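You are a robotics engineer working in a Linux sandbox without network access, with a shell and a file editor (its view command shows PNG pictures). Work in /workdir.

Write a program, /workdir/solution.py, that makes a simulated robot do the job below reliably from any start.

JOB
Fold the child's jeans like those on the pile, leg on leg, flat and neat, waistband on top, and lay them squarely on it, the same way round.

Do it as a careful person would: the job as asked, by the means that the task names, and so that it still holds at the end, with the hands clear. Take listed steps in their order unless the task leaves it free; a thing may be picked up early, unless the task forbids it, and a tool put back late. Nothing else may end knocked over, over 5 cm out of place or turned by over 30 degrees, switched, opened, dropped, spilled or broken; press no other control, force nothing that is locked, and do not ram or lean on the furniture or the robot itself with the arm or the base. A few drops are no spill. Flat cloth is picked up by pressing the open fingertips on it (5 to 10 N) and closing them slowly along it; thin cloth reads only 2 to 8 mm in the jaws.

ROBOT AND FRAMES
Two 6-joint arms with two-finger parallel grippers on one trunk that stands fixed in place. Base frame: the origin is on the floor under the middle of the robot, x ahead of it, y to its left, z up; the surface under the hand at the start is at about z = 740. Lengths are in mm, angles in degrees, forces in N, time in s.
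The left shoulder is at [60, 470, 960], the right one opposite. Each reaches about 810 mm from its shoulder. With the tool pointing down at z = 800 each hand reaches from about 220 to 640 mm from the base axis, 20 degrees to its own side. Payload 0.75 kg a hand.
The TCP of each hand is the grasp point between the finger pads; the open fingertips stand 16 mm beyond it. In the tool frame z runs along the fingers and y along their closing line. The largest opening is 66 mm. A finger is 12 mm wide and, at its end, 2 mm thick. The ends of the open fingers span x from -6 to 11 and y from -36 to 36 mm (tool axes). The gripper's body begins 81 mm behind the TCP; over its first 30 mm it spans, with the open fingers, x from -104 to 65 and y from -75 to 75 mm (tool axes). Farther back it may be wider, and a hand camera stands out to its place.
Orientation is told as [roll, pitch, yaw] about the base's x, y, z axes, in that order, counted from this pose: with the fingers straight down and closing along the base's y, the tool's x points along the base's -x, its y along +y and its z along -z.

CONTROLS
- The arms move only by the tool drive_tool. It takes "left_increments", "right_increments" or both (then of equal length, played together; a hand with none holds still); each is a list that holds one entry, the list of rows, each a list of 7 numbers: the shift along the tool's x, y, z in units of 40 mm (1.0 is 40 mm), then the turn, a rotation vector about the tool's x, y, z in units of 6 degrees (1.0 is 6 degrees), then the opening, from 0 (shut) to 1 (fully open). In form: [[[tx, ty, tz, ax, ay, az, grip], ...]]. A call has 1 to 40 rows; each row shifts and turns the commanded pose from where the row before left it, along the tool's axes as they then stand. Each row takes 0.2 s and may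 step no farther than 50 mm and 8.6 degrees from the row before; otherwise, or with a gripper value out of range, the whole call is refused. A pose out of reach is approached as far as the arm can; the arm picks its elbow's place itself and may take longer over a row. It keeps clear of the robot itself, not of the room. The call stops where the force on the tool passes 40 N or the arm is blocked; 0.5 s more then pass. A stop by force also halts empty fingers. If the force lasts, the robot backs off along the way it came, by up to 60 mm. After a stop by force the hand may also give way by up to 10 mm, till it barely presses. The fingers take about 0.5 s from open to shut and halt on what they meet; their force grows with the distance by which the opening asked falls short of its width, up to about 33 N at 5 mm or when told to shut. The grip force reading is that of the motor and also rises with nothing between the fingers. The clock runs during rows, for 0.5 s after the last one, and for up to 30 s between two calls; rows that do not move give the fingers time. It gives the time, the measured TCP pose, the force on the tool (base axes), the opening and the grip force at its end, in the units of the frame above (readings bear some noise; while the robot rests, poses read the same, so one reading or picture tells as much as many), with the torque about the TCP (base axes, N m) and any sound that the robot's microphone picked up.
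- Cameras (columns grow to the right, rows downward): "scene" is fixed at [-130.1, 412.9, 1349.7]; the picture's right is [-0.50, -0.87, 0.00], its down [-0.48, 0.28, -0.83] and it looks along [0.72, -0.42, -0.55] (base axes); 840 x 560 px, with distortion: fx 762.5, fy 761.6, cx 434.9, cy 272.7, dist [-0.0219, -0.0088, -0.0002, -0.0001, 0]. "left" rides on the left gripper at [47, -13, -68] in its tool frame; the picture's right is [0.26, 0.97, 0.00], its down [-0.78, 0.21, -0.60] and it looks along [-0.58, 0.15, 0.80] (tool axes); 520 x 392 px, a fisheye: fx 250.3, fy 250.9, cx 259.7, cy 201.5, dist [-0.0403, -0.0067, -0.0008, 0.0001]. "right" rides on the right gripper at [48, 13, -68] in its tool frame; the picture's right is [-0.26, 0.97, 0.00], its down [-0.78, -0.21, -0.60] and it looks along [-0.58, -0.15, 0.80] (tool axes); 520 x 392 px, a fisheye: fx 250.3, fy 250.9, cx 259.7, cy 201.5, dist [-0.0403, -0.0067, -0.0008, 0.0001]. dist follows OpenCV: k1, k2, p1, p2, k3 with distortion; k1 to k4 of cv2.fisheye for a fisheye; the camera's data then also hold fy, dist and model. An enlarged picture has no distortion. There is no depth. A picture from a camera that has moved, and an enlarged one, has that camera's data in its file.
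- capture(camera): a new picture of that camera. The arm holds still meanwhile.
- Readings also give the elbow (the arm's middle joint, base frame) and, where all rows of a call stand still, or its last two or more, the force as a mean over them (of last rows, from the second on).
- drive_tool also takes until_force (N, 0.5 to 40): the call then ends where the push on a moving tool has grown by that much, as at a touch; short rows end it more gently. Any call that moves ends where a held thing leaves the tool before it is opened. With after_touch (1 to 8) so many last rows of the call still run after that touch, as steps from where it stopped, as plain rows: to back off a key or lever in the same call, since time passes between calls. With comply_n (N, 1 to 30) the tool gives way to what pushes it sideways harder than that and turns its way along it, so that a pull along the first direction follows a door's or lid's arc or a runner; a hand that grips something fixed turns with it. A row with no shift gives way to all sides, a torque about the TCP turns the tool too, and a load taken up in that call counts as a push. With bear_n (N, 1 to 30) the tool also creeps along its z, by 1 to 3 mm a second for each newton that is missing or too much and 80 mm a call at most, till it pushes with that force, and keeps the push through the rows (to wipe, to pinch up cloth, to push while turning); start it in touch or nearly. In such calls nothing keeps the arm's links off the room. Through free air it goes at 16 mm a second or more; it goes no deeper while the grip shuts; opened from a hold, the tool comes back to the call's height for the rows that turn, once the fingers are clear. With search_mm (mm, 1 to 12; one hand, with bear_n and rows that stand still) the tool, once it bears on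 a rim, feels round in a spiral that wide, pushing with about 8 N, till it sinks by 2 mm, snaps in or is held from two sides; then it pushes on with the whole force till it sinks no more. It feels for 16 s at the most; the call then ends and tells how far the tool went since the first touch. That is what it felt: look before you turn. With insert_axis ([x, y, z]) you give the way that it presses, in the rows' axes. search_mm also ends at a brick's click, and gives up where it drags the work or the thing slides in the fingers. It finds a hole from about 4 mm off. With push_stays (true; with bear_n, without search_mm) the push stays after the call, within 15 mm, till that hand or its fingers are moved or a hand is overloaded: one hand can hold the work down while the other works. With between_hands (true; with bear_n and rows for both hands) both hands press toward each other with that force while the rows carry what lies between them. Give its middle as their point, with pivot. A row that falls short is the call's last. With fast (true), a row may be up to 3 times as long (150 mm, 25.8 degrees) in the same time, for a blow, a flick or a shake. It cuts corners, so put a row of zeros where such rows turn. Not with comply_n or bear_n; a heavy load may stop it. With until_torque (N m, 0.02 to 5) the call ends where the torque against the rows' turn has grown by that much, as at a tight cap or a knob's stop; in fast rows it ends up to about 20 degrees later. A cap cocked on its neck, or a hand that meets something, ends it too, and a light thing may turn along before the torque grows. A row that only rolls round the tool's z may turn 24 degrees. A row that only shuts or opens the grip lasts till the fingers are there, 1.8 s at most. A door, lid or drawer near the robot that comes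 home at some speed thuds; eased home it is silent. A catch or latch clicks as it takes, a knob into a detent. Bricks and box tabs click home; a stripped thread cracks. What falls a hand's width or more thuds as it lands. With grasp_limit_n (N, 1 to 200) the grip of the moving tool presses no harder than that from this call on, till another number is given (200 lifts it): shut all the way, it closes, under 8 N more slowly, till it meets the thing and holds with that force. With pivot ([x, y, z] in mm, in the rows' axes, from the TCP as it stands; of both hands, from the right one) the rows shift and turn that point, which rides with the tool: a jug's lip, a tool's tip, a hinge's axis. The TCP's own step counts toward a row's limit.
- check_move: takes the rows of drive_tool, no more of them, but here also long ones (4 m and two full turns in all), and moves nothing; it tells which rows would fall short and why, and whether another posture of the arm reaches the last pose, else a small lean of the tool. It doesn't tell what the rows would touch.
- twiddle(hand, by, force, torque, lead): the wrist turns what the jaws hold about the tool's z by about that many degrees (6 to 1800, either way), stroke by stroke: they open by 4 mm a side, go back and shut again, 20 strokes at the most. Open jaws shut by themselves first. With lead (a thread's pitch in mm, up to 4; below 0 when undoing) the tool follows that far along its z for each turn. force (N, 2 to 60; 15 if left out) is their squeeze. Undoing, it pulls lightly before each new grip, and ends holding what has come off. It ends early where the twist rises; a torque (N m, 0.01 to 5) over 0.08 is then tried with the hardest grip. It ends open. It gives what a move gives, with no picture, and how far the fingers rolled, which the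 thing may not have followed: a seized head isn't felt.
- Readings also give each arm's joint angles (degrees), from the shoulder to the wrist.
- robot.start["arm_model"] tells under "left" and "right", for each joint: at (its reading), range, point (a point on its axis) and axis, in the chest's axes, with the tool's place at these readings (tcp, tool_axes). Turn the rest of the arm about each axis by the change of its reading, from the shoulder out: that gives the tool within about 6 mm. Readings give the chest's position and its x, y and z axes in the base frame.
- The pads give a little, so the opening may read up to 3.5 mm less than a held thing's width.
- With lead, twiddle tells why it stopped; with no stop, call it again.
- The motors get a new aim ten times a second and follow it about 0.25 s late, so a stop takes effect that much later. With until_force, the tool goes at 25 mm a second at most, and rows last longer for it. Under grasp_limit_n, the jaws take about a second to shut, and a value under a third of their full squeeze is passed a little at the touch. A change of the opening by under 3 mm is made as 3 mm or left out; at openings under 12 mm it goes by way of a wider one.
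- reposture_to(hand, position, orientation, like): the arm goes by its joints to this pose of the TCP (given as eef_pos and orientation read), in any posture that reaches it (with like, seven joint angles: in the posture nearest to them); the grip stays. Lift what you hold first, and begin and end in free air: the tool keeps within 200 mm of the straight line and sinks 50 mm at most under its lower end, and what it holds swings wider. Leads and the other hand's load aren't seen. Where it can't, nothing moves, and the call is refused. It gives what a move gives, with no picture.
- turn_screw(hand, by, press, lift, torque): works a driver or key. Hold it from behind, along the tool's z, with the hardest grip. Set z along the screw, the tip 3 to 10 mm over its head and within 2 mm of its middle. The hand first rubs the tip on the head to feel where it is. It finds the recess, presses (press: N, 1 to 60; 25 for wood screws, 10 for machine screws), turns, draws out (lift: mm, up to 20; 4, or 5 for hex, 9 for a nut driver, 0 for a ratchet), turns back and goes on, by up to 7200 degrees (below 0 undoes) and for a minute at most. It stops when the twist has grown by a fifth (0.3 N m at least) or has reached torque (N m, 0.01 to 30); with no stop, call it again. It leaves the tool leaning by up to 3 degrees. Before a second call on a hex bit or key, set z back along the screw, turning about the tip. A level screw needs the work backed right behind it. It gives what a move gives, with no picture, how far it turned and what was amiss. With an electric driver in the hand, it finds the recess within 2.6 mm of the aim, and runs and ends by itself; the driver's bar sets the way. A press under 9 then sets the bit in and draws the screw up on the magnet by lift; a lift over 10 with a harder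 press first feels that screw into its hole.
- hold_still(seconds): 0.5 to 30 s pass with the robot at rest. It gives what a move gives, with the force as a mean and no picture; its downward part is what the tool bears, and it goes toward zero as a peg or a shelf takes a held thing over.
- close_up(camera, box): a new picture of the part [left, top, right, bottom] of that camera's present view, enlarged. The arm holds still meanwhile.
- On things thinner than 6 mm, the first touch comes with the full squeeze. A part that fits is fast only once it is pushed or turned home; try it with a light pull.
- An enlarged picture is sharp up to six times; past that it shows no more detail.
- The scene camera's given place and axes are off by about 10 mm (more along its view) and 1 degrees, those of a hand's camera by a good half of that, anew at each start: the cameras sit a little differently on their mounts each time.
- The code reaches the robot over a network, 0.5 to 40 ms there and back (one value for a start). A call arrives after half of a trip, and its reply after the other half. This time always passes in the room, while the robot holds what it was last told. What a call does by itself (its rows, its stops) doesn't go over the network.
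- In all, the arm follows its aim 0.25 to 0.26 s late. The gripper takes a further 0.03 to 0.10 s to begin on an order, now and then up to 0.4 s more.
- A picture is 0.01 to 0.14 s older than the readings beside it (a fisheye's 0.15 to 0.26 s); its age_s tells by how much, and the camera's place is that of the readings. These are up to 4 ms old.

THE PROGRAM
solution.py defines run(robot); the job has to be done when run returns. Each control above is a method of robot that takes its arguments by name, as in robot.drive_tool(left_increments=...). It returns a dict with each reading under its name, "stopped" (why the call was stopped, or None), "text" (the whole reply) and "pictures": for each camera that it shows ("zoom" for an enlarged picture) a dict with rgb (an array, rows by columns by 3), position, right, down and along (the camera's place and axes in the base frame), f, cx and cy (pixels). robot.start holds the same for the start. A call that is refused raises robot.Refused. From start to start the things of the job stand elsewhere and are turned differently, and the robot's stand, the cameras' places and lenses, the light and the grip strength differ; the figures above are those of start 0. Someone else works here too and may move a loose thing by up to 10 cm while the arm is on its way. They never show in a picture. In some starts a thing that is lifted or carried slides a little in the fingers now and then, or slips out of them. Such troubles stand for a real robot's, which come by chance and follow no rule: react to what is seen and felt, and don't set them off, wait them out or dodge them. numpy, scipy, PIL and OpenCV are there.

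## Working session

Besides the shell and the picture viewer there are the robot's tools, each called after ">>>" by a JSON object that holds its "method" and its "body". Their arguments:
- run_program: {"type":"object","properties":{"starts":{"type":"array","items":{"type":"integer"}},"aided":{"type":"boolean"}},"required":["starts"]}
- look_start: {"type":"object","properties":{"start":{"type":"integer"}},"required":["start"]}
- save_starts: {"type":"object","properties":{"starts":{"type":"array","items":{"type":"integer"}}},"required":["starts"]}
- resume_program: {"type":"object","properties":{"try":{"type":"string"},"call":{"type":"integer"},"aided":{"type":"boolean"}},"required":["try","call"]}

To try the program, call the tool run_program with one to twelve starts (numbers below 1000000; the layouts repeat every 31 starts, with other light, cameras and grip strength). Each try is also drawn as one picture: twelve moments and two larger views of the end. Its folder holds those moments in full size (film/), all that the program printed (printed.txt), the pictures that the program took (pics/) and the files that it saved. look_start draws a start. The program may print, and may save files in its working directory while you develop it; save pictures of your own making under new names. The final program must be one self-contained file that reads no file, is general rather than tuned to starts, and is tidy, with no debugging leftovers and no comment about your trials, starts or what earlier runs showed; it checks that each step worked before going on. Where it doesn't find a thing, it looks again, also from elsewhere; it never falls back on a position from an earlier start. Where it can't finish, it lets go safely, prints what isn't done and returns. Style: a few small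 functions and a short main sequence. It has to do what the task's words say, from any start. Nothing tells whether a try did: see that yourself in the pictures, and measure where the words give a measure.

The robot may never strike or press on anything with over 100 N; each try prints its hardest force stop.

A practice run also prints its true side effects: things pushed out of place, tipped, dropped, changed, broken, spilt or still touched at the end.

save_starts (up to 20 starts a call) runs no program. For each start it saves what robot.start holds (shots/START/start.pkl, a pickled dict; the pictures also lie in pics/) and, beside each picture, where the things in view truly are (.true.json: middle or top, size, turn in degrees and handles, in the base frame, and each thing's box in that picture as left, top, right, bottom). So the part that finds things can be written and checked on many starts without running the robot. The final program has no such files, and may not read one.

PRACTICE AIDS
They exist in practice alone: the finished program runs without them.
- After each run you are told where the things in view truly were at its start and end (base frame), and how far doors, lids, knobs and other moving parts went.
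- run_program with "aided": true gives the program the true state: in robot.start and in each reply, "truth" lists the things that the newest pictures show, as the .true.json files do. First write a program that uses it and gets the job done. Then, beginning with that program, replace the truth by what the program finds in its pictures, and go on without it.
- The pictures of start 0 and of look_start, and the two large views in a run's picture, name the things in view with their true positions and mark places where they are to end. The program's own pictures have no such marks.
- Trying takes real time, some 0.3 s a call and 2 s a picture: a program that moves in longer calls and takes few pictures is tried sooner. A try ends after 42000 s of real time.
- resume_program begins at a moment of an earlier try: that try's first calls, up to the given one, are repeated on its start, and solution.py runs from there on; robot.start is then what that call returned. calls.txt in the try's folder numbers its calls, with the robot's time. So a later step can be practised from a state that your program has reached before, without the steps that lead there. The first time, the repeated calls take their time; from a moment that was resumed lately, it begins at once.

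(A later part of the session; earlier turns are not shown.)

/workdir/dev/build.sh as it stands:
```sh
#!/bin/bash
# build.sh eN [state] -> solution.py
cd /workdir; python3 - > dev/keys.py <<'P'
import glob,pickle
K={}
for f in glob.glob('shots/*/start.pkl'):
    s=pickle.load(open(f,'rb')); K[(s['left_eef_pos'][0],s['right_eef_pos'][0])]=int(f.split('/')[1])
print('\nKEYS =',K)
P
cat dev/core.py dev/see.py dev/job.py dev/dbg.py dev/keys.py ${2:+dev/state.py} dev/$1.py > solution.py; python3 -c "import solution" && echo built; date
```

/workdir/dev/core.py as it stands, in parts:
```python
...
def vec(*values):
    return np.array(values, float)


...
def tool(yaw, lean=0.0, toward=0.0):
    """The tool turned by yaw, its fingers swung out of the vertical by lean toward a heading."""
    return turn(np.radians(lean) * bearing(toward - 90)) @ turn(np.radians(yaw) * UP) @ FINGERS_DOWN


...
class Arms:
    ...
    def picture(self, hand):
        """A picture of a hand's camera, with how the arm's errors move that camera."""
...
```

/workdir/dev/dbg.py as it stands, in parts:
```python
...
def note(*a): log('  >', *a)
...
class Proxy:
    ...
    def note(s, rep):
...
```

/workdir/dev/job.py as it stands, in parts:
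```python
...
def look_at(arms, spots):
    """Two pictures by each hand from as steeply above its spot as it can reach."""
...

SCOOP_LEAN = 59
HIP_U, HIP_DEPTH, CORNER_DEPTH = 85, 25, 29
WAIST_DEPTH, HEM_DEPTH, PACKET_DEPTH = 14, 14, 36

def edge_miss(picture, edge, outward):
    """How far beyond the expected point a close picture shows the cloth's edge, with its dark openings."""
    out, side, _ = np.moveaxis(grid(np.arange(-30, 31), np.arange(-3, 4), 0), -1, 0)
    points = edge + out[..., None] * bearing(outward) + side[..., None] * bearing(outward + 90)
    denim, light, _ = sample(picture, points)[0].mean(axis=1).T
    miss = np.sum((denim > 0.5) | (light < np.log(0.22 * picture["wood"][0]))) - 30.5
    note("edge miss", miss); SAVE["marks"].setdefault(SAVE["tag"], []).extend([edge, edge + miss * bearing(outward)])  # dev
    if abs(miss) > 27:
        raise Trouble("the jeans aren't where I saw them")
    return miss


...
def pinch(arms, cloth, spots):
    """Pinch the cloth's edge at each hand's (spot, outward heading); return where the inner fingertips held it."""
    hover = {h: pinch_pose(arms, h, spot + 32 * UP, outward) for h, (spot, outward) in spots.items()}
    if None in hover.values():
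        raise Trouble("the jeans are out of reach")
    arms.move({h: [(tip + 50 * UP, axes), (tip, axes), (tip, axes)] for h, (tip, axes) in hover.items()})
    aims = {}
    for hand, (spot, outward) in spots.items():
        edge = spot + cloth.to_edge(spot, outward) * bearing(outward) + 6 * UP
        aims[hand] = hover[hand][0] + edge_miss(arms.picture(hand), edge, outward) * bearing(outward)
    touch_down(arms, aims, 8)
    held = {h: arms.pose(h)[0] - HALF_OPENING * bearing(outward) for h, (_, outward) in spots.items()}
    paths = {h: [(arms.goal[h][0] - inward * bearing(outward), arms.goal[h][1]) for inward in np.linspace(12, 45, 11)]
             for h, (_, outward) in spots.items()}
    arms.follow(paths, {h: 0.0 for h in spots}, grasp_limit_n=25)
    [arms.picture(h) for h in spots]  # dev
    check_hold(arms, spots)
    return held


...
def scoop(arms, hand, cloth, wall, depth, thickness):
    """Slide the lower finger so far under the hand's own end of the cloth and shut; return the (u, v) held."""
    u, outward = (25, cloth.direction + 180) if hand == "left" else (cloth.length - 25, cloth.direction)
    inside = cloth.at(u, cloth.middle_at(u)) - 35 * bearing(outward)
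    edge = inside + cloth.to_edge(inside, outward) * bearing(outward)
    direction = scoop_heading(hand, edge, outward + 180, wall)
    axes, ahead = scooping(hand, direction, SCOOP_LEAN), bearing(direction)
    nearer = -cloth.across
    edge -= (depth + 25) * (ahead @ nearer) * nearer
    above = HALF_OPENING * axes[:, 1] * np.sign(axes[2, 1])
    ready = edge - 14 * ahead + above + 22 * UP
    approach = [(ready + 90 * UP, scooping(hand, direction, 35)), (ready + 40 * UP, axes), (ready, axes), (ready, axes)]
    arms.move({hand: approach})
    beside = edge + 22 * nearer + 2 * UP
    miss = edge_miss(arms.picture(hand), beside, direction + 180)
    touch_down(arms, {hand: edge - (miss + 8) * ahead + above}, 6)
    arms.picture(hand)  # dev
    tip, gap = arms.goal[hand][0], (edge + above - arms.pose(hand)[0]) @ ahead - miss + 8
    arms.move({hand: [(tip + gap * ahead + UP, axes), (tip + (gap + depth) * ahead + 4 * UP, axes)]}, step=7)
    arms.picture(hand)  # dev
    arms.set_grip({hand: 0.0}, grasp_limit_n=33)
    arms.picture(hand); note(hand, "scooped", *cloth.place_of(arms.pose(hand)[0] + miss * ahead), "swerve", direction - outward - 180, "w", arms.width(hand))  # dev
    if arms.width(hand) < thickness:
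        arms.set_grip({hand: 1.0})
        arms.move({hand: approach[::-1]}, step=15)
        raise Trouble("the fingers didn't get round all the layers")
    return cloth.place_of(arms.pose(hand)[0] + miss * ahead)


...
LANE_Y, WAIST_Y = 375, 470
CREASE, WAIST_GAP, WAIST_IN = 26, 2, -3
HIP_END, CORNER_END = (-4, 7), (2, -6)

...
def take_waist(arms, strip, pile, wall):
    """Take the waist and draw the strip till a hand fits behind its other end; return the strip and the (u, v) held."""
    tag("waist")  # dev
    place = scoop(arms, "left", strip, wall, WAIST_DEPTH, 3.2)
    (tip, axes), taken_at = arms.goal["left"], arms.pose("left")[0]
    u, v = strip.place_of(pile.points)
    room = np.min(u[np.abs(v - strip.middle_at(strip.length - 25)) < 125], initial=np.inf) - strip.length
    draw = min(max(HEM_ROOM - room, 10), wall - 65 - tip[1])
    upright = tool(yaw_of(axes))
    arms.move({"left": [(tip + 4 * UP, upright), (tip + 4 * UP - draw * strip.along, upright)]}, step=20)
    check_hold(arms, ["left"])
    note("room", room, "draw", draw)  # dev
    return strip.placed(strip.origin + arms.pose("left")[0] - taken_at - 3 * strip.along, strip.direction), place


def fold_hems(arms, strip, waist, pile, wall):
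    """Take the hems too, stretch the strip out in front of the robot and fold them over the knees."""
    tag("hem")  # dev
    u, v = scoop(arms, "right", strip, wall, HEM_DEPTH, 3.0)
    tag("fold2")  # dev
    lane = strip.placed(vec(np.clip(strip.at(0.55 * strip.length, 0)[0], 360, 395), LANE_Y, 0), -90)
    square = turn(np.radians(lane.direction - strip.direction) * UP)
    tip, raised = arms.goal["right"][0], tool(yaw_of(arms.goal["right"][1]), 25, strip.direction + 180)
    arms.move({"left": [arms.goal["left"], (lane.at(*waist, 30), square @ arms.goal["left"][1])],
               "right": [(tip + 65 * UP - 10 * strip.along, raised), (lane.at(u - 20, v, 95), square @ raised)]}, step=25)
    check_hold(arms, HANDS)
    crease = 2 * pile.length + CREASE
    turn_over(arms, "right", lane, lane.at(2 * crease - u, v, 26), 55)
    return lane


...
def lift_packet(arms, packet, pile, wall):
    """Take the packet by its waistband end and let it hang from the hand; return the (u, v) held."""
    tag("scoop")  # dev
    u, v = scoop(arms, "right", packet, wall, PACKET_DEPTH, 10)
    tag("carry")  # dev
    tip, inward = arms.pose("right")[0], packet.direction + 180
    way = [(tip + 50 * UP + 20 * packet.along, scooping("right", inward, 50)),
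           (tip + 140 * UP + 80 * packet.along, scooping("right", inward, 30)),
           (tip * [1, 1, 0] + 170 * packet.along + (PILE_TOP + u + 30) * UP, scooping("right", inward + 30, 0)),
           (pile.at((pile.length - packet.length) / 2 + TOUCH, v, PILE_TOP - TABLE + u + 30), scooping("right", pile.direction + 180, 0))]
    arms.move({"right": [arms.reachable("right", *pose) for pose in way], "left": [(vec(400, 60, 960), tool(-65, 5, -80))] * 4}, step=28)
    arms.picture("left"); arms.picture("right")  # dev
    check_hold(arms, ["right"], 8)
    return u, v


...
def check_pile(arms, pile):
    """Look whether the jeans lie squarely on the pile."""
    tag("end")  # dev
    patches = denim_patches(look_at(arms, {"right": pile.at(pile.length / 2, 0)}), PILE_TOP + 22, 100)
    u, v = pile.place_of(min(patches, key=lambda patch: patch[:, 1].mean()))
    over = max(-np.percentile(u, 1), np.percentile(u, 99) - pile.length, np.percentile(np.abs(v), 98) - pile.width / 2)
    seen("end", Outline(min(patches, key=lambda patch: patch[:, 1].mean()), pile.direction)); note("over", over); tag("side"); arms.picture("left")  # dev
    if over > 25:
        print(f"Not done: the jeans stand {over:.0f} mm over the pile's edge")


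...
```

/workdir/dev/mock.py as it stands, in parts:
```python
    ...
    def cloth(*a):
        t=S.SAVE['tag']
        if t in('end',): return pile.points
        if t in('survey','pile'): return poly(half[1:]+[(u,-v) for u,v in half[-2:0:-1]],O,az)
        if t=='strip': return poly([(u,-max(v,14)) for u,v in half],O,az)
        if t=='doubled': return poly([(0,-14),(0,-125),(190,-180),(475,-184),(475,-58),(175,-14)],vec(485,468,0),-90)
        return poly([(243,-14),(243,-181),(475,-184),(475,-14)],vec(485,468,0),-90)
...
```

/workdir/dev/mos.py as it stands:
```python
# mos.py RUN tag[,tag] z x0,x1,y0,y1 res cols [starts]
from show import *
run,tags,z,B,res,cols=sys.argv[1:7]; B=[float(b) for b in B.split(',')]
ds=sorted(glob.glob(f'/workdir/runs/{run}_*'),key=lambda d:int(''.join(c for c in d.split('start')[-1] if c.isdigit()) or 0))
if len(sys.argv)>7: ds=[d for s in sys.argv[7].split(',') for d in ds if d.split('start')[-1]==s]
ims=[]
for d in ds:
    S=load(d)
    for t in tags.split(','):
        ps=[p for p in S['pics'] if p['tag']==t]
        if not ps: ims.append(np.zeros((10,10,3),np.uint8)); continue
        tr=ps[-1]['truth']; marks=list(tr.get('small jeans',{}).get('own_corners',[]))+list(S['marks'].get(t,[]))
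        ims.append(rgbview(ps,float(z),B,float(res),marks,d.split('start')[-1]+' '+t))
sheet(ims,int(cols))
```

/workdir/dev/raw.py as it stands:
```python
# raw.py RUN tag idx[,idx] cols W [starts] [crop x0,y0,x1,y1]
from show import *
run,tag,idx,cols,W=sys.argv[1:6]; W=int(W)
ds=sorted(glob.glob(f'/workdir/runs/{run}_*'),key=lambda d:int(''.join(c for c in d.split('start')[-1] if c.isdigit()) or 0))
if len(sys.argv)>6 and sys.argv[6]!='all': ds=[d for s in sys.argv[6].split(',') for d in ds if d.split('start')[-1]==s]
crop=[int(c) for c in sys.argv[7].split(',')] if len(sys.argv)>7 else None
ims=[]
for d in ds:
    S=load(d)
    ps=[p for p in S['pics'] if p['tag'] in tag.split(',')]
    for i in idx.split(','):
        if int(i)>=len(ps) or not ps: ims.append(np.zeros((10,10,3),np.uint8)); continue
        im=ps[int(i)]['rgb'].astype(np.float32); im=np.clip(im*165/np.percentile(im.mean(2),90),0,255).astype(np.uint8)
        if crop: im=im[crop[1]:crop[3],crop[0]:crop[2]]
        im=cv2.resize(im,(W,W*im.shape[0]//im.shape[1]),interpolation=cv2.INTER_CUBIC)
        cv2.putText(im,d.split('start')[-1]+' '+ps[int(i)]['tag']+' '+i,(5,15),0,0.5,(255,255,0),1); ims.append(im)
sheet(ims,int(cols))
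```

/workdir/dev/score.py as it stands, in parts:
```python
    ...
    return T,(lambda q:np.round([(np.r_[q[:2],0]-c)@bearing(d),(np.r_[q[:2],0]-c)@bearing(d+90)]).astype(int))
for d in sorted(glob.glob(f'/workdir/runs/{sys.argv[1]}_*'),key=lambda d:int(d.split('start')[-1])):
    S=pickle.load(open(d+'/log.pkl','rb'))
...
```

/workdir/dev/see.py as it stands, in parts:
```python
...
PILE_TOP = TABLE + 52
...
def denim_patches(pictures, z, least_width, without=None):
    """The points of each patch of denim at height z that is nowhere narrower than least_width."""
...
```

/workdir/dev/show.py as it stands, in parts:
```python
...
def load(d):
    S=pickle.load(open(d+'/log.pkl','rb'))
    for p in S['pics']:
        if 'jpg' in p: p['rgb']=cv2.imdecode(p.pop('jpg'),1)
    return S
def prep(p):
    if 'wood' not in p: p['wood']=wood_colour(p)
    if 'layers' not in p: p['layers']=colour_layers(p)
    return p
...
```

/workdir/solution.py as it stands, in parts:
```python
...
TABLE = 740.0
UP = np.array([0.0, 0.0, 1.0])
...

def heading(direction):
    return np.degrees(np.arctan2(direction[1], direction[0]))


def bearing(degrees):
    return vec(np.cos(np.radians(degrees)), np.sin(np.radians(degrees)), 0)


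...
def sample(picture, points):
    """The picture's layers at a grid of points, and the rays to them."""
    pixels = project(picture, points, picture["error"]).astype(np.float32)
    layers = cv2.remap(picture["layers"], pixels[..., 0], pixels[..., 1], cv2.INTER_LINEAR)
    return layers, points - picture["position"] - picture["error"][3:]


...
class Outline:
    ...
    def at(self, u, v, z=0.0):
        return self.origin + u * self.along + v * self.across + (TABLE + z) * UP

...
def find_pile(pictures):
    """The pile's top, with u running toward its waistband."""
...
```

View /workdir/view/a.png

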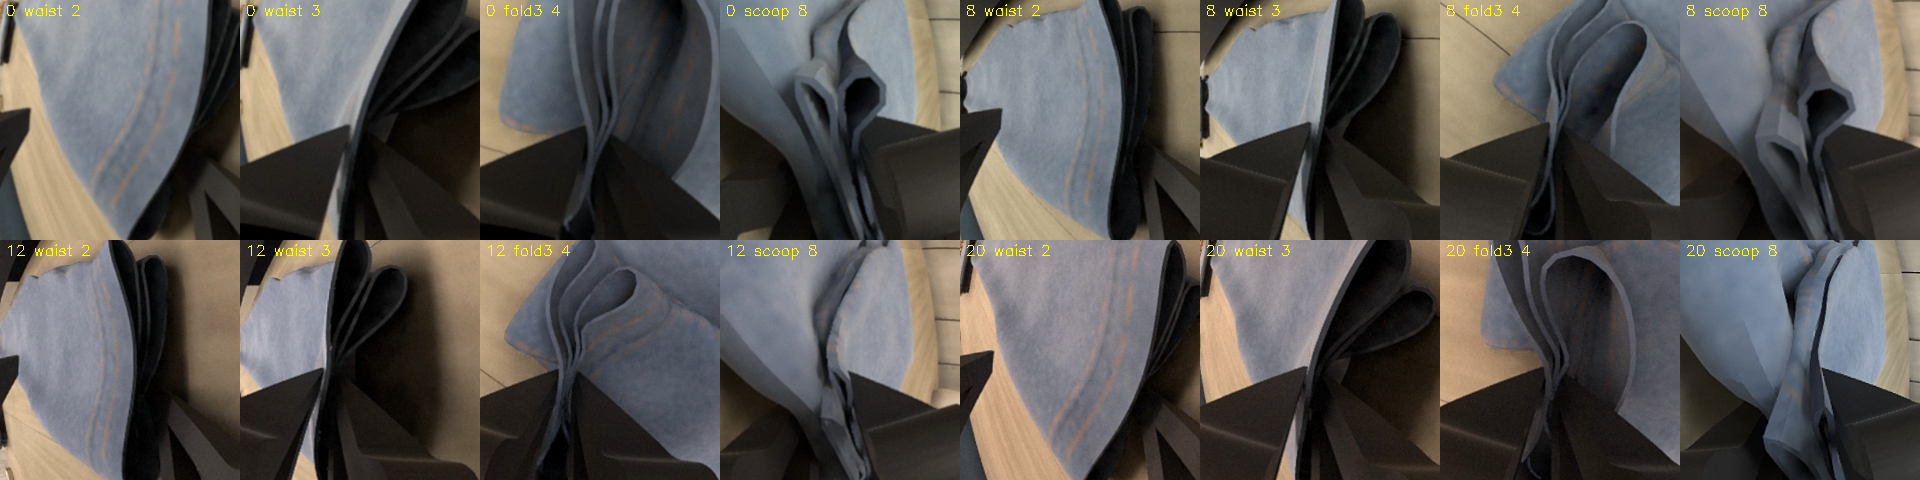

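```bash
cd /workdir/dev
cat show.py; cat mock.py; cat > t2.py <<'E'
from show import *
import solution as J
for d in sorted(glob.glob(f'/workdir/runs/{sys.argv[1]}_*')):
    S=load(d)
    ps=[p for p in S['pics'] if p['tag']=='carry' and p['hand']=='left']
    if not ps: continue
    prep(ps) if 'layers' not in ps[0] else None
    ref=[o for n,t,o in S['seen'] if n=='pile'][-1]
    try:
        o=J.find_pile(ps[:1]); c=o.at(o.length/2,0)[:2]-(ref['origin']+ref['along']*ref['length']/2)[:2]
        print(d[-8:],'mid diff',c.round(),'dir',round(o.direction-ref['direction'],1),'L',round(o.length),'W',round(o.width))
    except Exception as e: print(d,repr(e))
E
python3 t2.py 020; python3 mos.py 020 carry 792 200,700,-600,-100 1.25 4
```

```text
import sys; sys.path.insert(0,'/workdir/dev')
from core import *
import pickle,glob,os
np.set_printoptions(suppress=True,linewidth=200,precision=1)
def load(d):
    S=pickle.load(open(d+'/log.pkl','rb'))
    for p in S['pics']:
        if 'jpg' in p: p['rgb']=cv2.imdecode(p.pop('jpg'),1)
    return S
def prep(p):
    if 'wood' not in p: p['wood']=wood_colour(p)
    if 'layers' not in p: p['layers']=colour_layers(p)
    return p
def rgbview(pics,z,B,res,marks=(),label=''):
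    P=grid(np.arange(B[1],B[0],-res),np.arange(B[3],B[2],-res),z); tot=0;cov=1e-9
    for p in pics:
        prep(p)
        px=project(p,P,p['error']).astype(np.float32); l,rays=sample(p,P)
        im=cv2.remap(p['rgb'],px[...,0],px[...,1],cv2.INTER_CUBIC).astype(np.float32); im*=140/np.percentile(p['rgb'].mean(2),80)
        w=((l[...,2]>0.99)+1e-3)*(rays[...,2]/np.linalg.norm(rays,axis=-1))**16/np.linalg.norm(rays,axis=-1)**2*1e5
        tot=tot+im*w[...,None]; cov=cov+w[...,None]
    im=np.clip(tot/cov*1.15,0,255).astype(np.uint8)
    for x in range(int(np.ceil(B[0]/50))*50,int(B[1]),50):
        r=int((B[1]-x)/res); cv2.putText(im,str(x),(2,r+4),0,0.35,(255,255,0),1)
        for y in range(int(np.ceil(B[2]/50))*50,int(B[3]),50): cv2.circle(im,(int((B[3]-y)/res),r),1,(255,0,0),-1)
    for y in range(int(np.ceil(B[2]/100))*100,int(B[3]),100): cv2.putText(im,str(y),(int((B[3]-y)/res)-12,10),0,0.35,(255,255,0),1)
    for q in marks: cv2.circle(im,(int((B[3]-q[1])/res),int((B[1]-q[0])/res)),2,(255,0,255),-1)
    cv2.putText(im,label,(30,28),0,0.5,(0,0,0),2)
    return im
def sheet(ims,cols,name='a.png'):
    H=max(i.shape[0] for i in ims);W=max(i.shape[1] for i in ims); ims=[np.pad(i,((0,H-i.shape[0]),(0,W-i.shape[1]),(0,0))) for i in ims]
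    while len(ims)%cols: ims.append(ims[0]*0)
    cv2.imwrite('/workdir/view/'+name,np.vstack([np.hstack(ims[r:r+cols]) for r in range(0,len(ims),cols)])[...,::-1])
# kinematic dry run of solution.py: vision stubbed from truth; checks code paths and joint ranges.  mock.py START px py dir
import sys,os; sys.path.insert(0,'/workdir'); os.makedirs('/tmp/mock',exist_ok=True); os.chdir('/tmp/mock')
import numpy as np, pickle, json, glob, cv2, solution as S
from scipy.spatial.transform import Rotation
from solution import *
def one(s,pl):
    if os.path.exists('log.txt'): os.remove('log.txt')
    start=pickle.load(open(f'/workdir/shots/{s}/start.pkl','rb'))
    K=[t for f in glob.glob(f'/workdir/shots/{s}/pics/*.true.json') for t in json.load(open(f))['things'] if t['name']=='small jeans'][0]
    K=np.array(K['own_corners'])*[1,1,0]; O=(K[2]+K[3])/2; az=heading((K[0]+K[1])/2-O); bad=[]
    def poly(P,O,az):
        g=grid(np.arange(-10,660,2.5),np.arange(-200,200,2.5),0).reshape(-1,3); g=g[[cv2.pointPolygonTest(np.float32(P),tuple(q[:2]),False)>=0 for q in g]]
        return O+g[:,:2]@[bearing(az),bearing(az+90)]
    half=[(0,0),(0,125),(190,180),(644,187),(644,82),(175,0)]
    class R:
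        Refused=KeyboardInterrupt
        def __init__(r):
            r.start=start; r.rep=dict(start); r.M={h:dict(start['arm_model'][h],chest=vec(*start['chest position'])) for h in HANDS}
            r.a={h:vec(*start[h+'_joint angles']) for h in HANDS}; r.p={h:joint_motions(r.M[h],r.a[h],np.zeros(3))[1] for h in HANDS}
        def drive_tool(r,**kw):
            for h in HANDS:
                for row in kw.get(h+'_increments',[[]])[0]:
                    p,A=r.p[h]; row=np.array(row); p=p+A@row[:3]*40; A=turn(A@np.radians(row[3:6]*6))@A; r.p[h]=p,A; a=r.a[h]; m=r.M[h]; mv=[any(x) for x in m['axis']]; w=vec(200,200,200,1,1,1)
                    for _ in range(5):
                        J,(at,held)=joint_motions(m,a,p); miss=np.r_[turn_between(held,A),p-at]*w; Q=J*w[:,None]; a[mv]+=np.degrees(np.linalg.solve(Q.T@Q+20*np.eye(6),Q.T@miss))
                    b=[f'J{i+1}={a[i]:.0f}' for i,(lo,hi) in enumerate(m['range']) if mv[i] and not lo+3<a[i]<hi-3]
                    if b or np.linalg.norm(miss)>3: bad.append((S.SAVE.get('tag'),h[0],b,p.round().astype(int).tolist()))
                    r.rep.update({h+'_eef_pos':p.tolist(),h+'_orientation':Rotation.from_matrix(A@FINGERS_DOWN).as_euler('xyz',degrees=True).tolist(),h+'_joint angles':a.tolist(),h+'_width':max(13,66*row[6]),h+'_wrist_force':[0,0,10]})
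            r.rep.update(stopped=None,text='',t=r.rep['t']+0.5+0.2*len(next(v for k,v in kw.items() if 'incr' in k)[0])); return dict(r.rep)
    Arms.picture=lambda self,h:dict(hand=h)
    S.calibrate=lambda p:({h:np.zeros(12) for h in HANDS},np.zeros(3)); S.edge_miss=lambda *a:0; S.scene=lambda *a:0
    pile=Outline(poly([(0,-85),(0,85),(226,85),(226,-85)],vec(*pl[:2],0)-113*bearing(pl[2]),pl[2]),pl[2]); S.find_pile=lambda *a:pile
    S.find_wall=lambda p:688 if s in(8,21) else 648
    def cloth(*a):
        t=S.SAVE['tag']
        if t in('end',): return pile.points
        if t in('survey','pile'): return poly(half[1:]+[(u,-v) for u,v in half[-2:0:-1]],O,az)
        if t=='strip': return poly([(u,-max(v,14)) for u,v in half],O,az)
        if t=='doubled': return poly([(0,-14),(0,-125),(190,-180),(475,-184),(475,-58),(175,-14)],vec(485,468,0),-90)
        return poly([(243,-14),(243,-181),(475,-184),(475,-14)],vec(485,468,0),-90)
    S.denim_patches=lambda *a,**k:[cloth()]
    S.run(R()); L=open('log.txt').read()
    print([l.strip() for l in L.split('\n') if 'TROUBLE' in l or 'scooped' in l or 'room' in l or 'release' in l and 'lean' in l])
    if 'Traceback' in L: print(L[L.index('Traceback'):][-900:])
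    seen=set(); print(s,pl,'t',[l for l in L.split('\n') if ' t=' in l][-1].split()[1],[b for b in bad if not((b[0],b[1]) in seen or seen.add((b[0],b[1])))])
for s,pl in {20:(458,-351,12),27:(440,-350,7),11:(557,-367,-10),0:(424,-385,0),1:(611,-384,-25),4:(432,-312,27),8:(351,-308,12),9:(400,-358,-20),12:(478,-403,22),14:(496,-405,-28),15:(557,-367,-10),26:(378,-348,16),29:(377,-412,-1),30:(455,-378,28),21:(365,-355,7)}.items(): one(s,pl)Traceback (most recent call last):
  File "/workdir/dev/t2.py", line 7, in <module>
    prep(ps) if 'layers' not in ps[0] else None
    ~~~~^^^^
  File "/workdir/dev/show.py", line 11, in prep
    if 'wood' not in p: p['wood']=wood_colour(p)
                                  ~~~~~~~~~~~^^^
  File "/workdir/dev/core.py", line 220, in wood_colour
    table = project(picture, grid(range(280, 740, 10), range(-480, 520, 10), TABLE), picture["error"])
                                                                                     ~~~~~~~^^^^^^^^^
TypeError: list indices must be integers or slices, not str
```

```bash
cd /workdir/dev; sed -i "s/    prep(ps) if .*/    prep(ps[0])/" t2.py; python3 t2.py 020; python3 raw.py 020 carry,lay 0,1,2,3 4 400 0,8,12,20
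```

```text
0_start0 mid diff [34. 23.] dir 92.9 L 177 W 155
_start12 mid diff [-1. 26.] dir -1.1 L 219 W 176
_start20 mid diff [15. 31.] dir -179.3 L 182 W 170
/workdir/runs/020_start8 Trouble('I see no pile')
```

View /workdir/view/a.png

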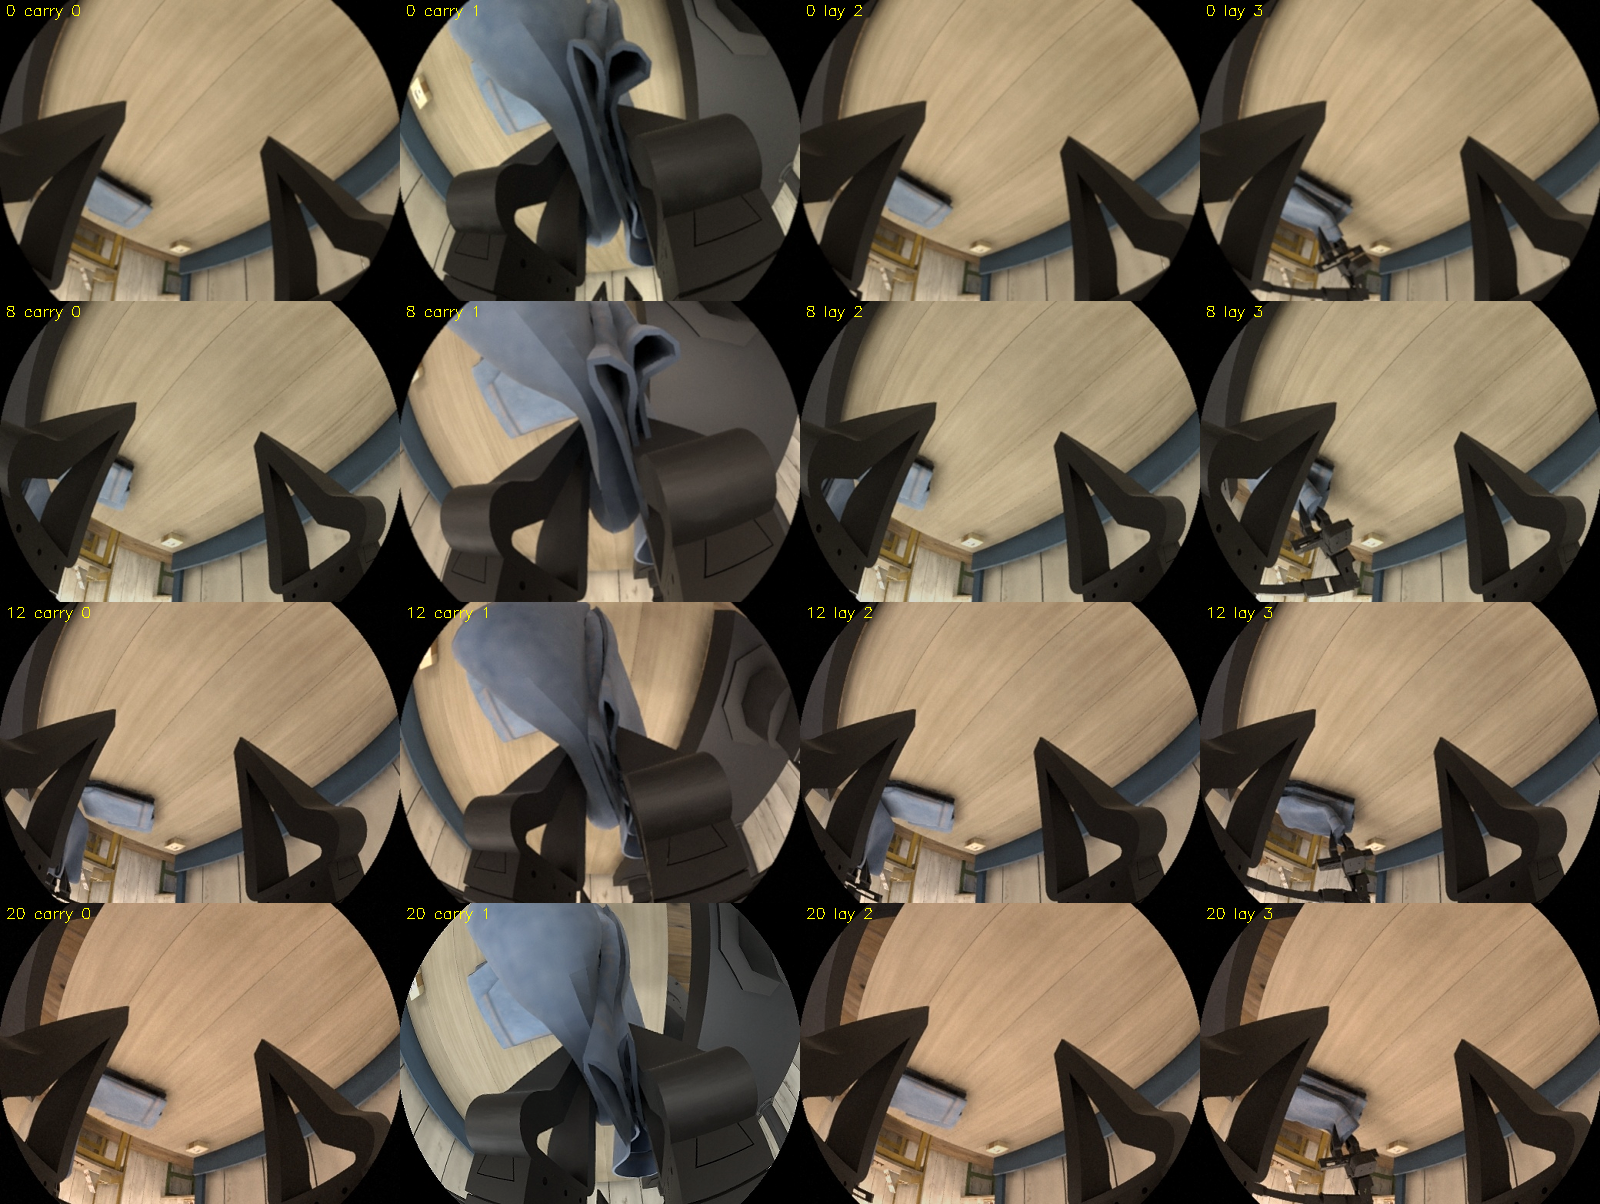

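```bash
cd /workdir/dev; cat > t3.py <<'E'
from show import *
import solution as J
def bare(p,pts):
    layers,rays=J.sample(p,pts[None,::4]+(TABLE+6)*UP)
    near=(layers[...,2]>0.99)&(np.linalg.norm(rays[...,:2],axis=-1)<220)
    return np.mean(layers[...,0][near]<0.5), near.sum()*25/100
for d in sorted(glob.glob(f'/workdir/runs/{sys.argv[1]}_*')):
    S=load(d); O=[(n,t,o) for n,t,o in S['seen'] if n=='jeans']
    for tag,idx,k in (('pinch1',0,0),('pinch1',1,0),('waist',0,1),('scoop',0,2)):
        ps=[p for p in S['pics'] if p['tag']==tag]
        p=prep(ps[idx]); o=O[k][2]
        print(d[-7:],tag,idx,'true %.2f area %d'%bare(p,o['points']),'shifted25',[round(float(bare(p,o['points']+25*bearing(a))[0]),2) for a in (0,90,180,270)])
E
python3 t3.py 020
```

```text
_start0 pinch1 0 true 0.01 area 189 shifted25 [0.23, 0.05, 0.03, 0.02]
_start0 pinch1 1 true 0.00 area 128 shifted25 [0.16, 0.0, 0.0, 0.08]
_start0 waist 0 true 0.01 area 188 shifted25 [0.1, 0.11, 0.06, 0.0]
_start0 scoop 0 true 0.02 area 153 shifted25 [0.03, 0.01, 0.03, 0.14]
start12 pinch1 0 true 0.00 area 205 shifted25 [0.21, 0.01, 0.03, 0.03]
start12 pinch1 1 true 0.03 area 139 shifted25 [0.14, 0.02, 0.19, 0.13]
start12 waist 0 true 0.00 area 140 shifted25 [0.13, 0.16, 0.13, 0.0]
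start12 scoop 0 true 0.00 area 201 shifted25 [0.02, 0.0, 0.06, 0.11]
start20 pinch1 0 true 0.01 area 196 shifted25 [0.24, 0.09, 0.03, 0.03]
start20 pinch1 1 true 0.00 area 141 shifted25 [0.08, 0.0, 0.01, 0.1]
start20 waist 0 true 0.02 area 182 shifted25 [0.02, 0.11, 0.1, 0.0]
start20 scoop 0 true 0.01 area 90 shifted25 [0.02, 0.0, 0.03, 0.28]
_start8 pinch1 0 true 0.01 area 211 shifted25 [0.22, 0.08, 0.02, 0.02]
_start8 pinch1 1 true 0.02 area 125 shifted25 [0.19, 0.02, 0.01, 0.09]
_start8 waist 0 true 0.01 area 168 shifted25 [0.14, 0.09, 0.15, 0.0]
_start8 scoop 0 true 0.05 area 133 shifted25 [0.09, 0.0, 0.07, 0.24]
```

```bash
cd /workdir; grep -h -A3 "== pinch1" runs/016_*/log.txt runs/020_*/log.txt | grep -i "miss" | tr -d '\n' | sed 's/  > edge miss//g'; echo; grep -h -A6 "== pinch1" runs/020_*/log.txt | grep "edge miss" | tr -d '\n'; cd dev; cp job.py job_020.py; python3 - <<'E'
s=open('job.py').read()
def rep(a,b):
    global s
    assert s.count(a)==1,(a,s.count(a)); s=s.replace(a,b)
rep('''def edge_miss(picture, edge, outward):
    """How far beyond the expected point a close picture shows the cloth's edge, with its dark openings."""
''','''def bare_share(picture, cloth):
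    """How much of the cloth's outline near the camera shows the table instead."""
    layers, rays = sample(picture, cloth.points[None, ::4] + (TABLE + 6) * UP)
    near = (layers[..., 2] > 0.99) & (np.linalg.norm(rays[..., :2], axis=-1) < 220)
    return np.sum(near & (layers[..., 0] < 0.5)) / (np.sum(near) + 1)


def edge_miss(picture, cloth, edge, outward, limit):
    """How far beyond the expected point a close picture shows the cloth's edge, with its dark openings."""
''')
rep('''note("edge miss", miss);''','''note("edge miss", miss, "bare%", 100 * bare_share(picture, cloth));''')
rep('''    if abs(miss) > 27:''','''    if abs(miss) > limit or bare_share(picture, cloth) > 0.3:''')
rep('''edge_miss(arms.picture(hand), edge, outward) * bearing(outward)''','''edge_miss(arms.picture(hand), cloth, edge, outward, 16) * bearing(outward)''')
rep('''edge_miss(arms.picture(hand), beside, direction + 180)''','''edge_miss(arms.picture(hand), cloth, beside, direction + 180, 27)''')
rep('''{hand: edge - (miss + 8) * ahead + above}, 6)''','''{hand: edge - (miss + 8) * ahead + above}, PRESS if depth < 30 else 6)''')
rep('''[(tip + gap * ahead + UP, axes), (tip + (gap + depth) * ahead + 4 * UP, axes)]''','''[(tip + gap * ahead + RISE * UP, axes), (tip + (gap + depth) * ahead + (RISE + 3) * UP, axes)]''')
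rep('''SCOOP_LEAN = 59
''','''SCOOP_LEAN, PRESS, RISE = 59, 8, 0
''')
rep('''    arms.picture(hand); note(hand, "scooped"''','''    arms.picture(hand); note(hand, "scooped"''')
rep("- taken_at - 3 * strip.along","- taken_at + 3 * strip.along")
rep("WAIST_DEPTH, 3.2)","WAIST_DEPTH, 3.0)")
rep("HEM_DEPTH, 3.0)","HEM_DEPTH, 2.5)")
rep("CREASE, WAIST_GAP, WAIST_IN = 26, 2, -3","CREASE, WAIST_GAP, WAIST_IN, HEM_OUT = 26, -2, -1, 7")
rep("HIP_END, CORNER_END = (-4, 7), (2, -6)","HIP_END, CORNER_END = (-4, 14), (2, -4)")
rep("lane.at(2 * crease - u, v, 26)","lane.at(2 * crease - u, v - HEM_OUT, 26)")
rep('''"left": [(vec(400, 60, 960), tool(-65, 5, -80))] * 4}''','''"left": [(vec(400, 120, 1000), tool(-65, 5, -80))] * 3 + [(vec(400, -70, 1050), tool(-85, 42, -85))]}''')
rep('''    patches = denim_patches(look_at(arms, {"right": pile.at(pile.length / 2, 0)}), PILE_TOP + 22, 100)
''','''    patches = denim_patches(look_at(arms, {"right": pile.at(pile.length / 2, 0)}), PILE_TOP + 22, 100)
''')
open('job.py','w').write(s)
E
cat > e1.py <<'E'
A=dict(PRESS=7,WAIST_DEPTH=14,HEM_DEPTH=14); B=dict(PRESS=11,WAIST_DEPTH=14,HEM_DEPTH=14); C=dict(PRESS=7,WAIST_DEPTH=26,HEM_DEPTH=26); D=dict(PRESS=11,WAIST_DEPTH=26,HEM_DEPTH=26)
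VAR = {14:A,9:A,11:A, 15:B,26:B,13:B, 21:C,1:C,27:C, 4:D,3:D,7:D}
E
./build.sh e1; python3 mock.py 2>&1 | cut -c1-260 | grep -v "^\['>" 
```

```text
 0.5 0.5 -0.5 0.5
  > edge miss 0.5  > edge miss 2.5  > edge miss 0.5  > edge miss -4.5  > edge miss -0.5  > edge miss 0.5  > edge miss 0.5  > edge miss -3.5built
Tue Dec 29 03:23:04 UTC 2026
20 (458, -351, 12) t t=123.1 [('pinch1', 'r', ['J2=68'], [696, -164, 759])]
27 (440, -350, 7) t t=122.9 []
11 (557, -367, -10) t t=121.3 []
0 (424, -385, 0) t t=121.1 []
1 (611, -384, -25) t t=118.9 []
Trouble: the fingers don't get down to the table
["> TROUBLE the fingers don't get down to the table"]
ng of the above exception, another exception occurred:

Traceback (most recent call last):
  File "/workdir/solution.py", line 945, in run
    main(Proxy(robot))
    ~~~~^^^^^^^^^^^^^^
  File "/workdir/solution.py", line 880, in run
    back_off(arms)
    ~~~~~~~~^^^^^^
  File "/workdir/solution.py", line 677, in back_off
    arms.go_home()
    ~~~~~~~~~~~~^^
  File "/workdir/solution.py", line 192, in go_home
    self.reply = self.robot.reposture_to(hand=hand, position=start[0], orientation=start[1], like=start[2])
                 ~~~~~~~~~~~~~~~~~~~~~~~^^^^^^^^^^^^^^^^^^^^^^^^^^^^^^^^^^^^^^^^^^^^^^^^^^^^^^^^^^^^^^^^^^^
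  File "/workdir/solution.py", line 911, in call
    rep = getattr(s.r, name)(**kw); s.n += 1; s.note(rep); s.last_drive = s.n if name == 'drive_tool' else s.last_drive; return rep
          ~~~~~~~^^^^^^^^^^^
AttributeError: 'R' object has no attribute 'reposture_to'


4 (432, -312, 27) t t=55.7 []
Trouble: the fingers don't get down to the table
["> TROUBLE the fingers don't get down to the table"]
ng of the above exception, another exception occurred:

Traceback (most recent call last):
  File "/workdir/solution.py", line 945, in run
    main(Proxy(robot))
    ~~~~^^^^^^^^^^^^^^
  File "/workdir/solution.py", line 880, in run
    back_off(arms)
    ~~~~~~~~^^^^^^
  File "/workdir/solution.py", line 677, in back_off
    arms.go_home()
    ~~~~~~~~~~~~^^
  File "/workdir/solution.py", line 192, in go_home
    self.reply = self.robot.reposture_to(hand=hand, position=start[0], orientation=start[1], like=start[2])
                 ~~~~~~~~~~~~~~~~~~~~~~~^^^^^^^^^^^^^^^^^^^^^^^^^^^^^^^^^^^^^^^^^^^^^^^^^^^^^^^^^^^^^^^^^^^
  File "/workdir/solution.py", line 911, in call
    rep = getattr(s.r, name)(**kw); s.n += 1; s.note(rep); s.last_drive = s.n if name == 'drive_tool' else s.last_drive; return rep
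          ~~~~~~~^^^^^^^^^^^
AttributeError: 'R' object has no attribute 'reposture_to'


8 (351, -308, 12) t t=55.5 []
9 (400, -358, -20) t t=121.7 []
12 (478, -403, 22) t t=123.3 []
14 (496, -405, -28) t t=121.5 [('pinch1', 'r', ['J2=68'], [705, -187, 759])]
Trouble: the fingers don't get down to the table
["> TROUBLE the fingers don't get down to the table"]
ng of the above exception, another exception occurred:

Traceback (most recent call last):
  File "/workdir/solution.py", line 945, in run
    main(Proxy(robot))
    ~~~~^^^^^^^^^^^^^^
  File "/workdir/solution.py", line 880, in run
    back_off(arms)
    ~~~~~~~~^^^^^^
  File "/workdir/solution.py", line 677, in back_off
    arms.go_home()
    ~~~~~~~~~~~~^^
  File "/workdir/solution.py", line 192, in go_home
    self.reply = self.robot.reposture_to(hand=hand, position=start[0], orientation=start[1], like=start[2])
                 ~~~~~~~~~~~~~~~~~~~~~~~^^^^^^^^^^^^^^^^^^^^^^^^^^^^^^^^^^^^^^^^^^^^^^^^^^^^^^^^^^^^^^^^^^^
  File "/workdir/solution.py", line 911, in call
    rep = getattr(s.r, name)(**kw); s.n += 1; s.note(rep); s.last_drive = s.n if name == 'drive_tool' else s.last_drive; return rep
          ~~~~~~~^^^^^^^^^^^
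AttributeError: 'R' object has no attribute 'reposture_to'


15 (557, -367, -10) t t=54.9 [('pinch1', 'l', ['J2=68'], [727, 345, 759])]
Trouble: the fingers don't get down to the table
["> TROUBLE the fingers don't get down to the table"]
ng of the above exception, another exception occurred:

Traceback (most recent call last):
  File "/workdir/solution.py", line 945, in run
    main(Proxy(robot))
    ~~~~^^^^^^^^^^^^^^
  File "/workdir/solution.py", line 880, in run
    back_off(arms)
    ~~~~~~~~^^^^^^
  File "/workdir/solution.py", line 677, in back_off
    arms.go_home()
    ~~~~~~~~~~~~^^
  File "/workdir/solution.py", line 192, in go_home
    self.reply = self.robot.reposture_to(hand=hand, position=start[0], orientation=start[1], like=start[2])
                 ~~~~~~~~~~~~~~~~~~~~~~~^^^^^^^^^^^^^^^^^^^^^^^^^^^^^^^^^^^^^^^^^^^^^^^^^^^^^^^^^^^^^^^^^^^
  File "/workdir/solution.py", line 911, in call
    rep = getattr(s.r, name)(**kw); s.n += 1; s.note(rep); s.last_drive = s.n if name == 'drive_tool' else s.last_drive; return rep
          ~~~~~~~^^^^^^^^^^^
AttributeError: 'R' object has no attribute 'reposture_to'


26 (378, -348, 16) t t=56.3 []
Trouble: the fingers don't get down to the table
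["> TROUBLE the fingers don't get down to the table"]
ng of the above exception, another exception occurred:

Traceback (most recent call last):
  File "/workdir/solution.py", line 945, in run
    main(Proxy(robot))
    ~~~~^^^^^^^^^^^^^^
  File "/workdir/solution.py", line 880, in run
    back_off(arms)
    ~~~~~~~~^^^^^^
  File "/workdir/solution.py", line 677, in back_off
    arms.go_home()
    ~~~~~~~~~~~~^^
  File "/workdir/solution.py", line 192, in go_home
    self.reply = self.robot.reposture_to(hand=hand, position=start[0], orientation=start[1], like=start[2])
                 ~~~~~~~~~~~~~~~~~~~~~~~^^^^^^^^^^^^^^^^^^^^^^^^^^^^^^^^^^^^^^^^^^^^^^^^^^^^^^^^^^^^^^^^^^^
  File "/workdir/solution.py", line 911, in call
    rep = getattr(s.r, name)(**kw); s.n += 1; s.note(rep); s.last_drive = s.n if name == 'drive_tool' else s.last_drive; return rep
          ~~~~~~~^^^^^^^^^^^
AttributeError: 'R' object has no attribute 'reposture_to'


29 (377, -412, -1) t t=55.9 []
Trouble: the fingers don't get down to the table
["> TROUBLE the fingers don't get down to the table"]
ng of the above exception, another exception occurred:

Traceback (most recent call last):
  File "/workdir/solution.py", line 945, in run
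    main(Proxy(robot))
    ~~~~^^^^^^^^^^^^^^
  File "/workdir/solution.py", line 880, in run
    back_off(arms)
    ~~~~~~~~^^^^^^
  File "/workdir/solution.py", line 677, in back_off
    arms.go_home()
    ~~~~~~~~~~~~^^
  File "/workdir/solution.py", line 192, in go_home
    self.reply = self.robot.reposture_to(hand=hand, position=start[0], orientation=start[1], like=start[2])
                 ~~~~~~~~~~~~~~~~~~~~~~~^^^^^^^^^^^^^^^^^^^^^^^^^^^^^^^^^^^^^^^^^^^^^^^^^^^^^^^^^^^^^^^^^^^
  File "/workdir/solution.py", line 911, in call
    rep = getattr(s.r, name)(**kw); s.n += 1; s.note(rep); s.last_drive = s.n if name == 'drive_tool' else s.last_drive; return rep
          ~~~~~~~^^^^^^^^^^^
AttributeError: 'R' object has no attribute 'reposture_to'


30 (455, -378, 28) t t=55.5 []
21 (365, -355, 7) t t=122.3 []
```

```bash
cd /workdir/dev; sed -i "s/_wrist_force':\[0,0,10\]/_wrist_force':[0,0,14]/; s/\[-900:\]/[-200:]/" mock.py; python3 mock.py 2>&1 | cut -c1-200 | grep -v "^\['>" | grep -v "\[\]$"
```

```text
20 (458, -351, 12) t t=123.1 [('pinch1', 'r', ['J2=68'], [696, -164, 759])]
14 (496, -405, -28) t t=121.5 [('pinch1', 'r', ['J2=68'], [705, -187, 759])]
15 (557, -367, -10) t t=120.9 [('pinch1', 'l', ['J2=68'], [727, 345, 759])]
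```

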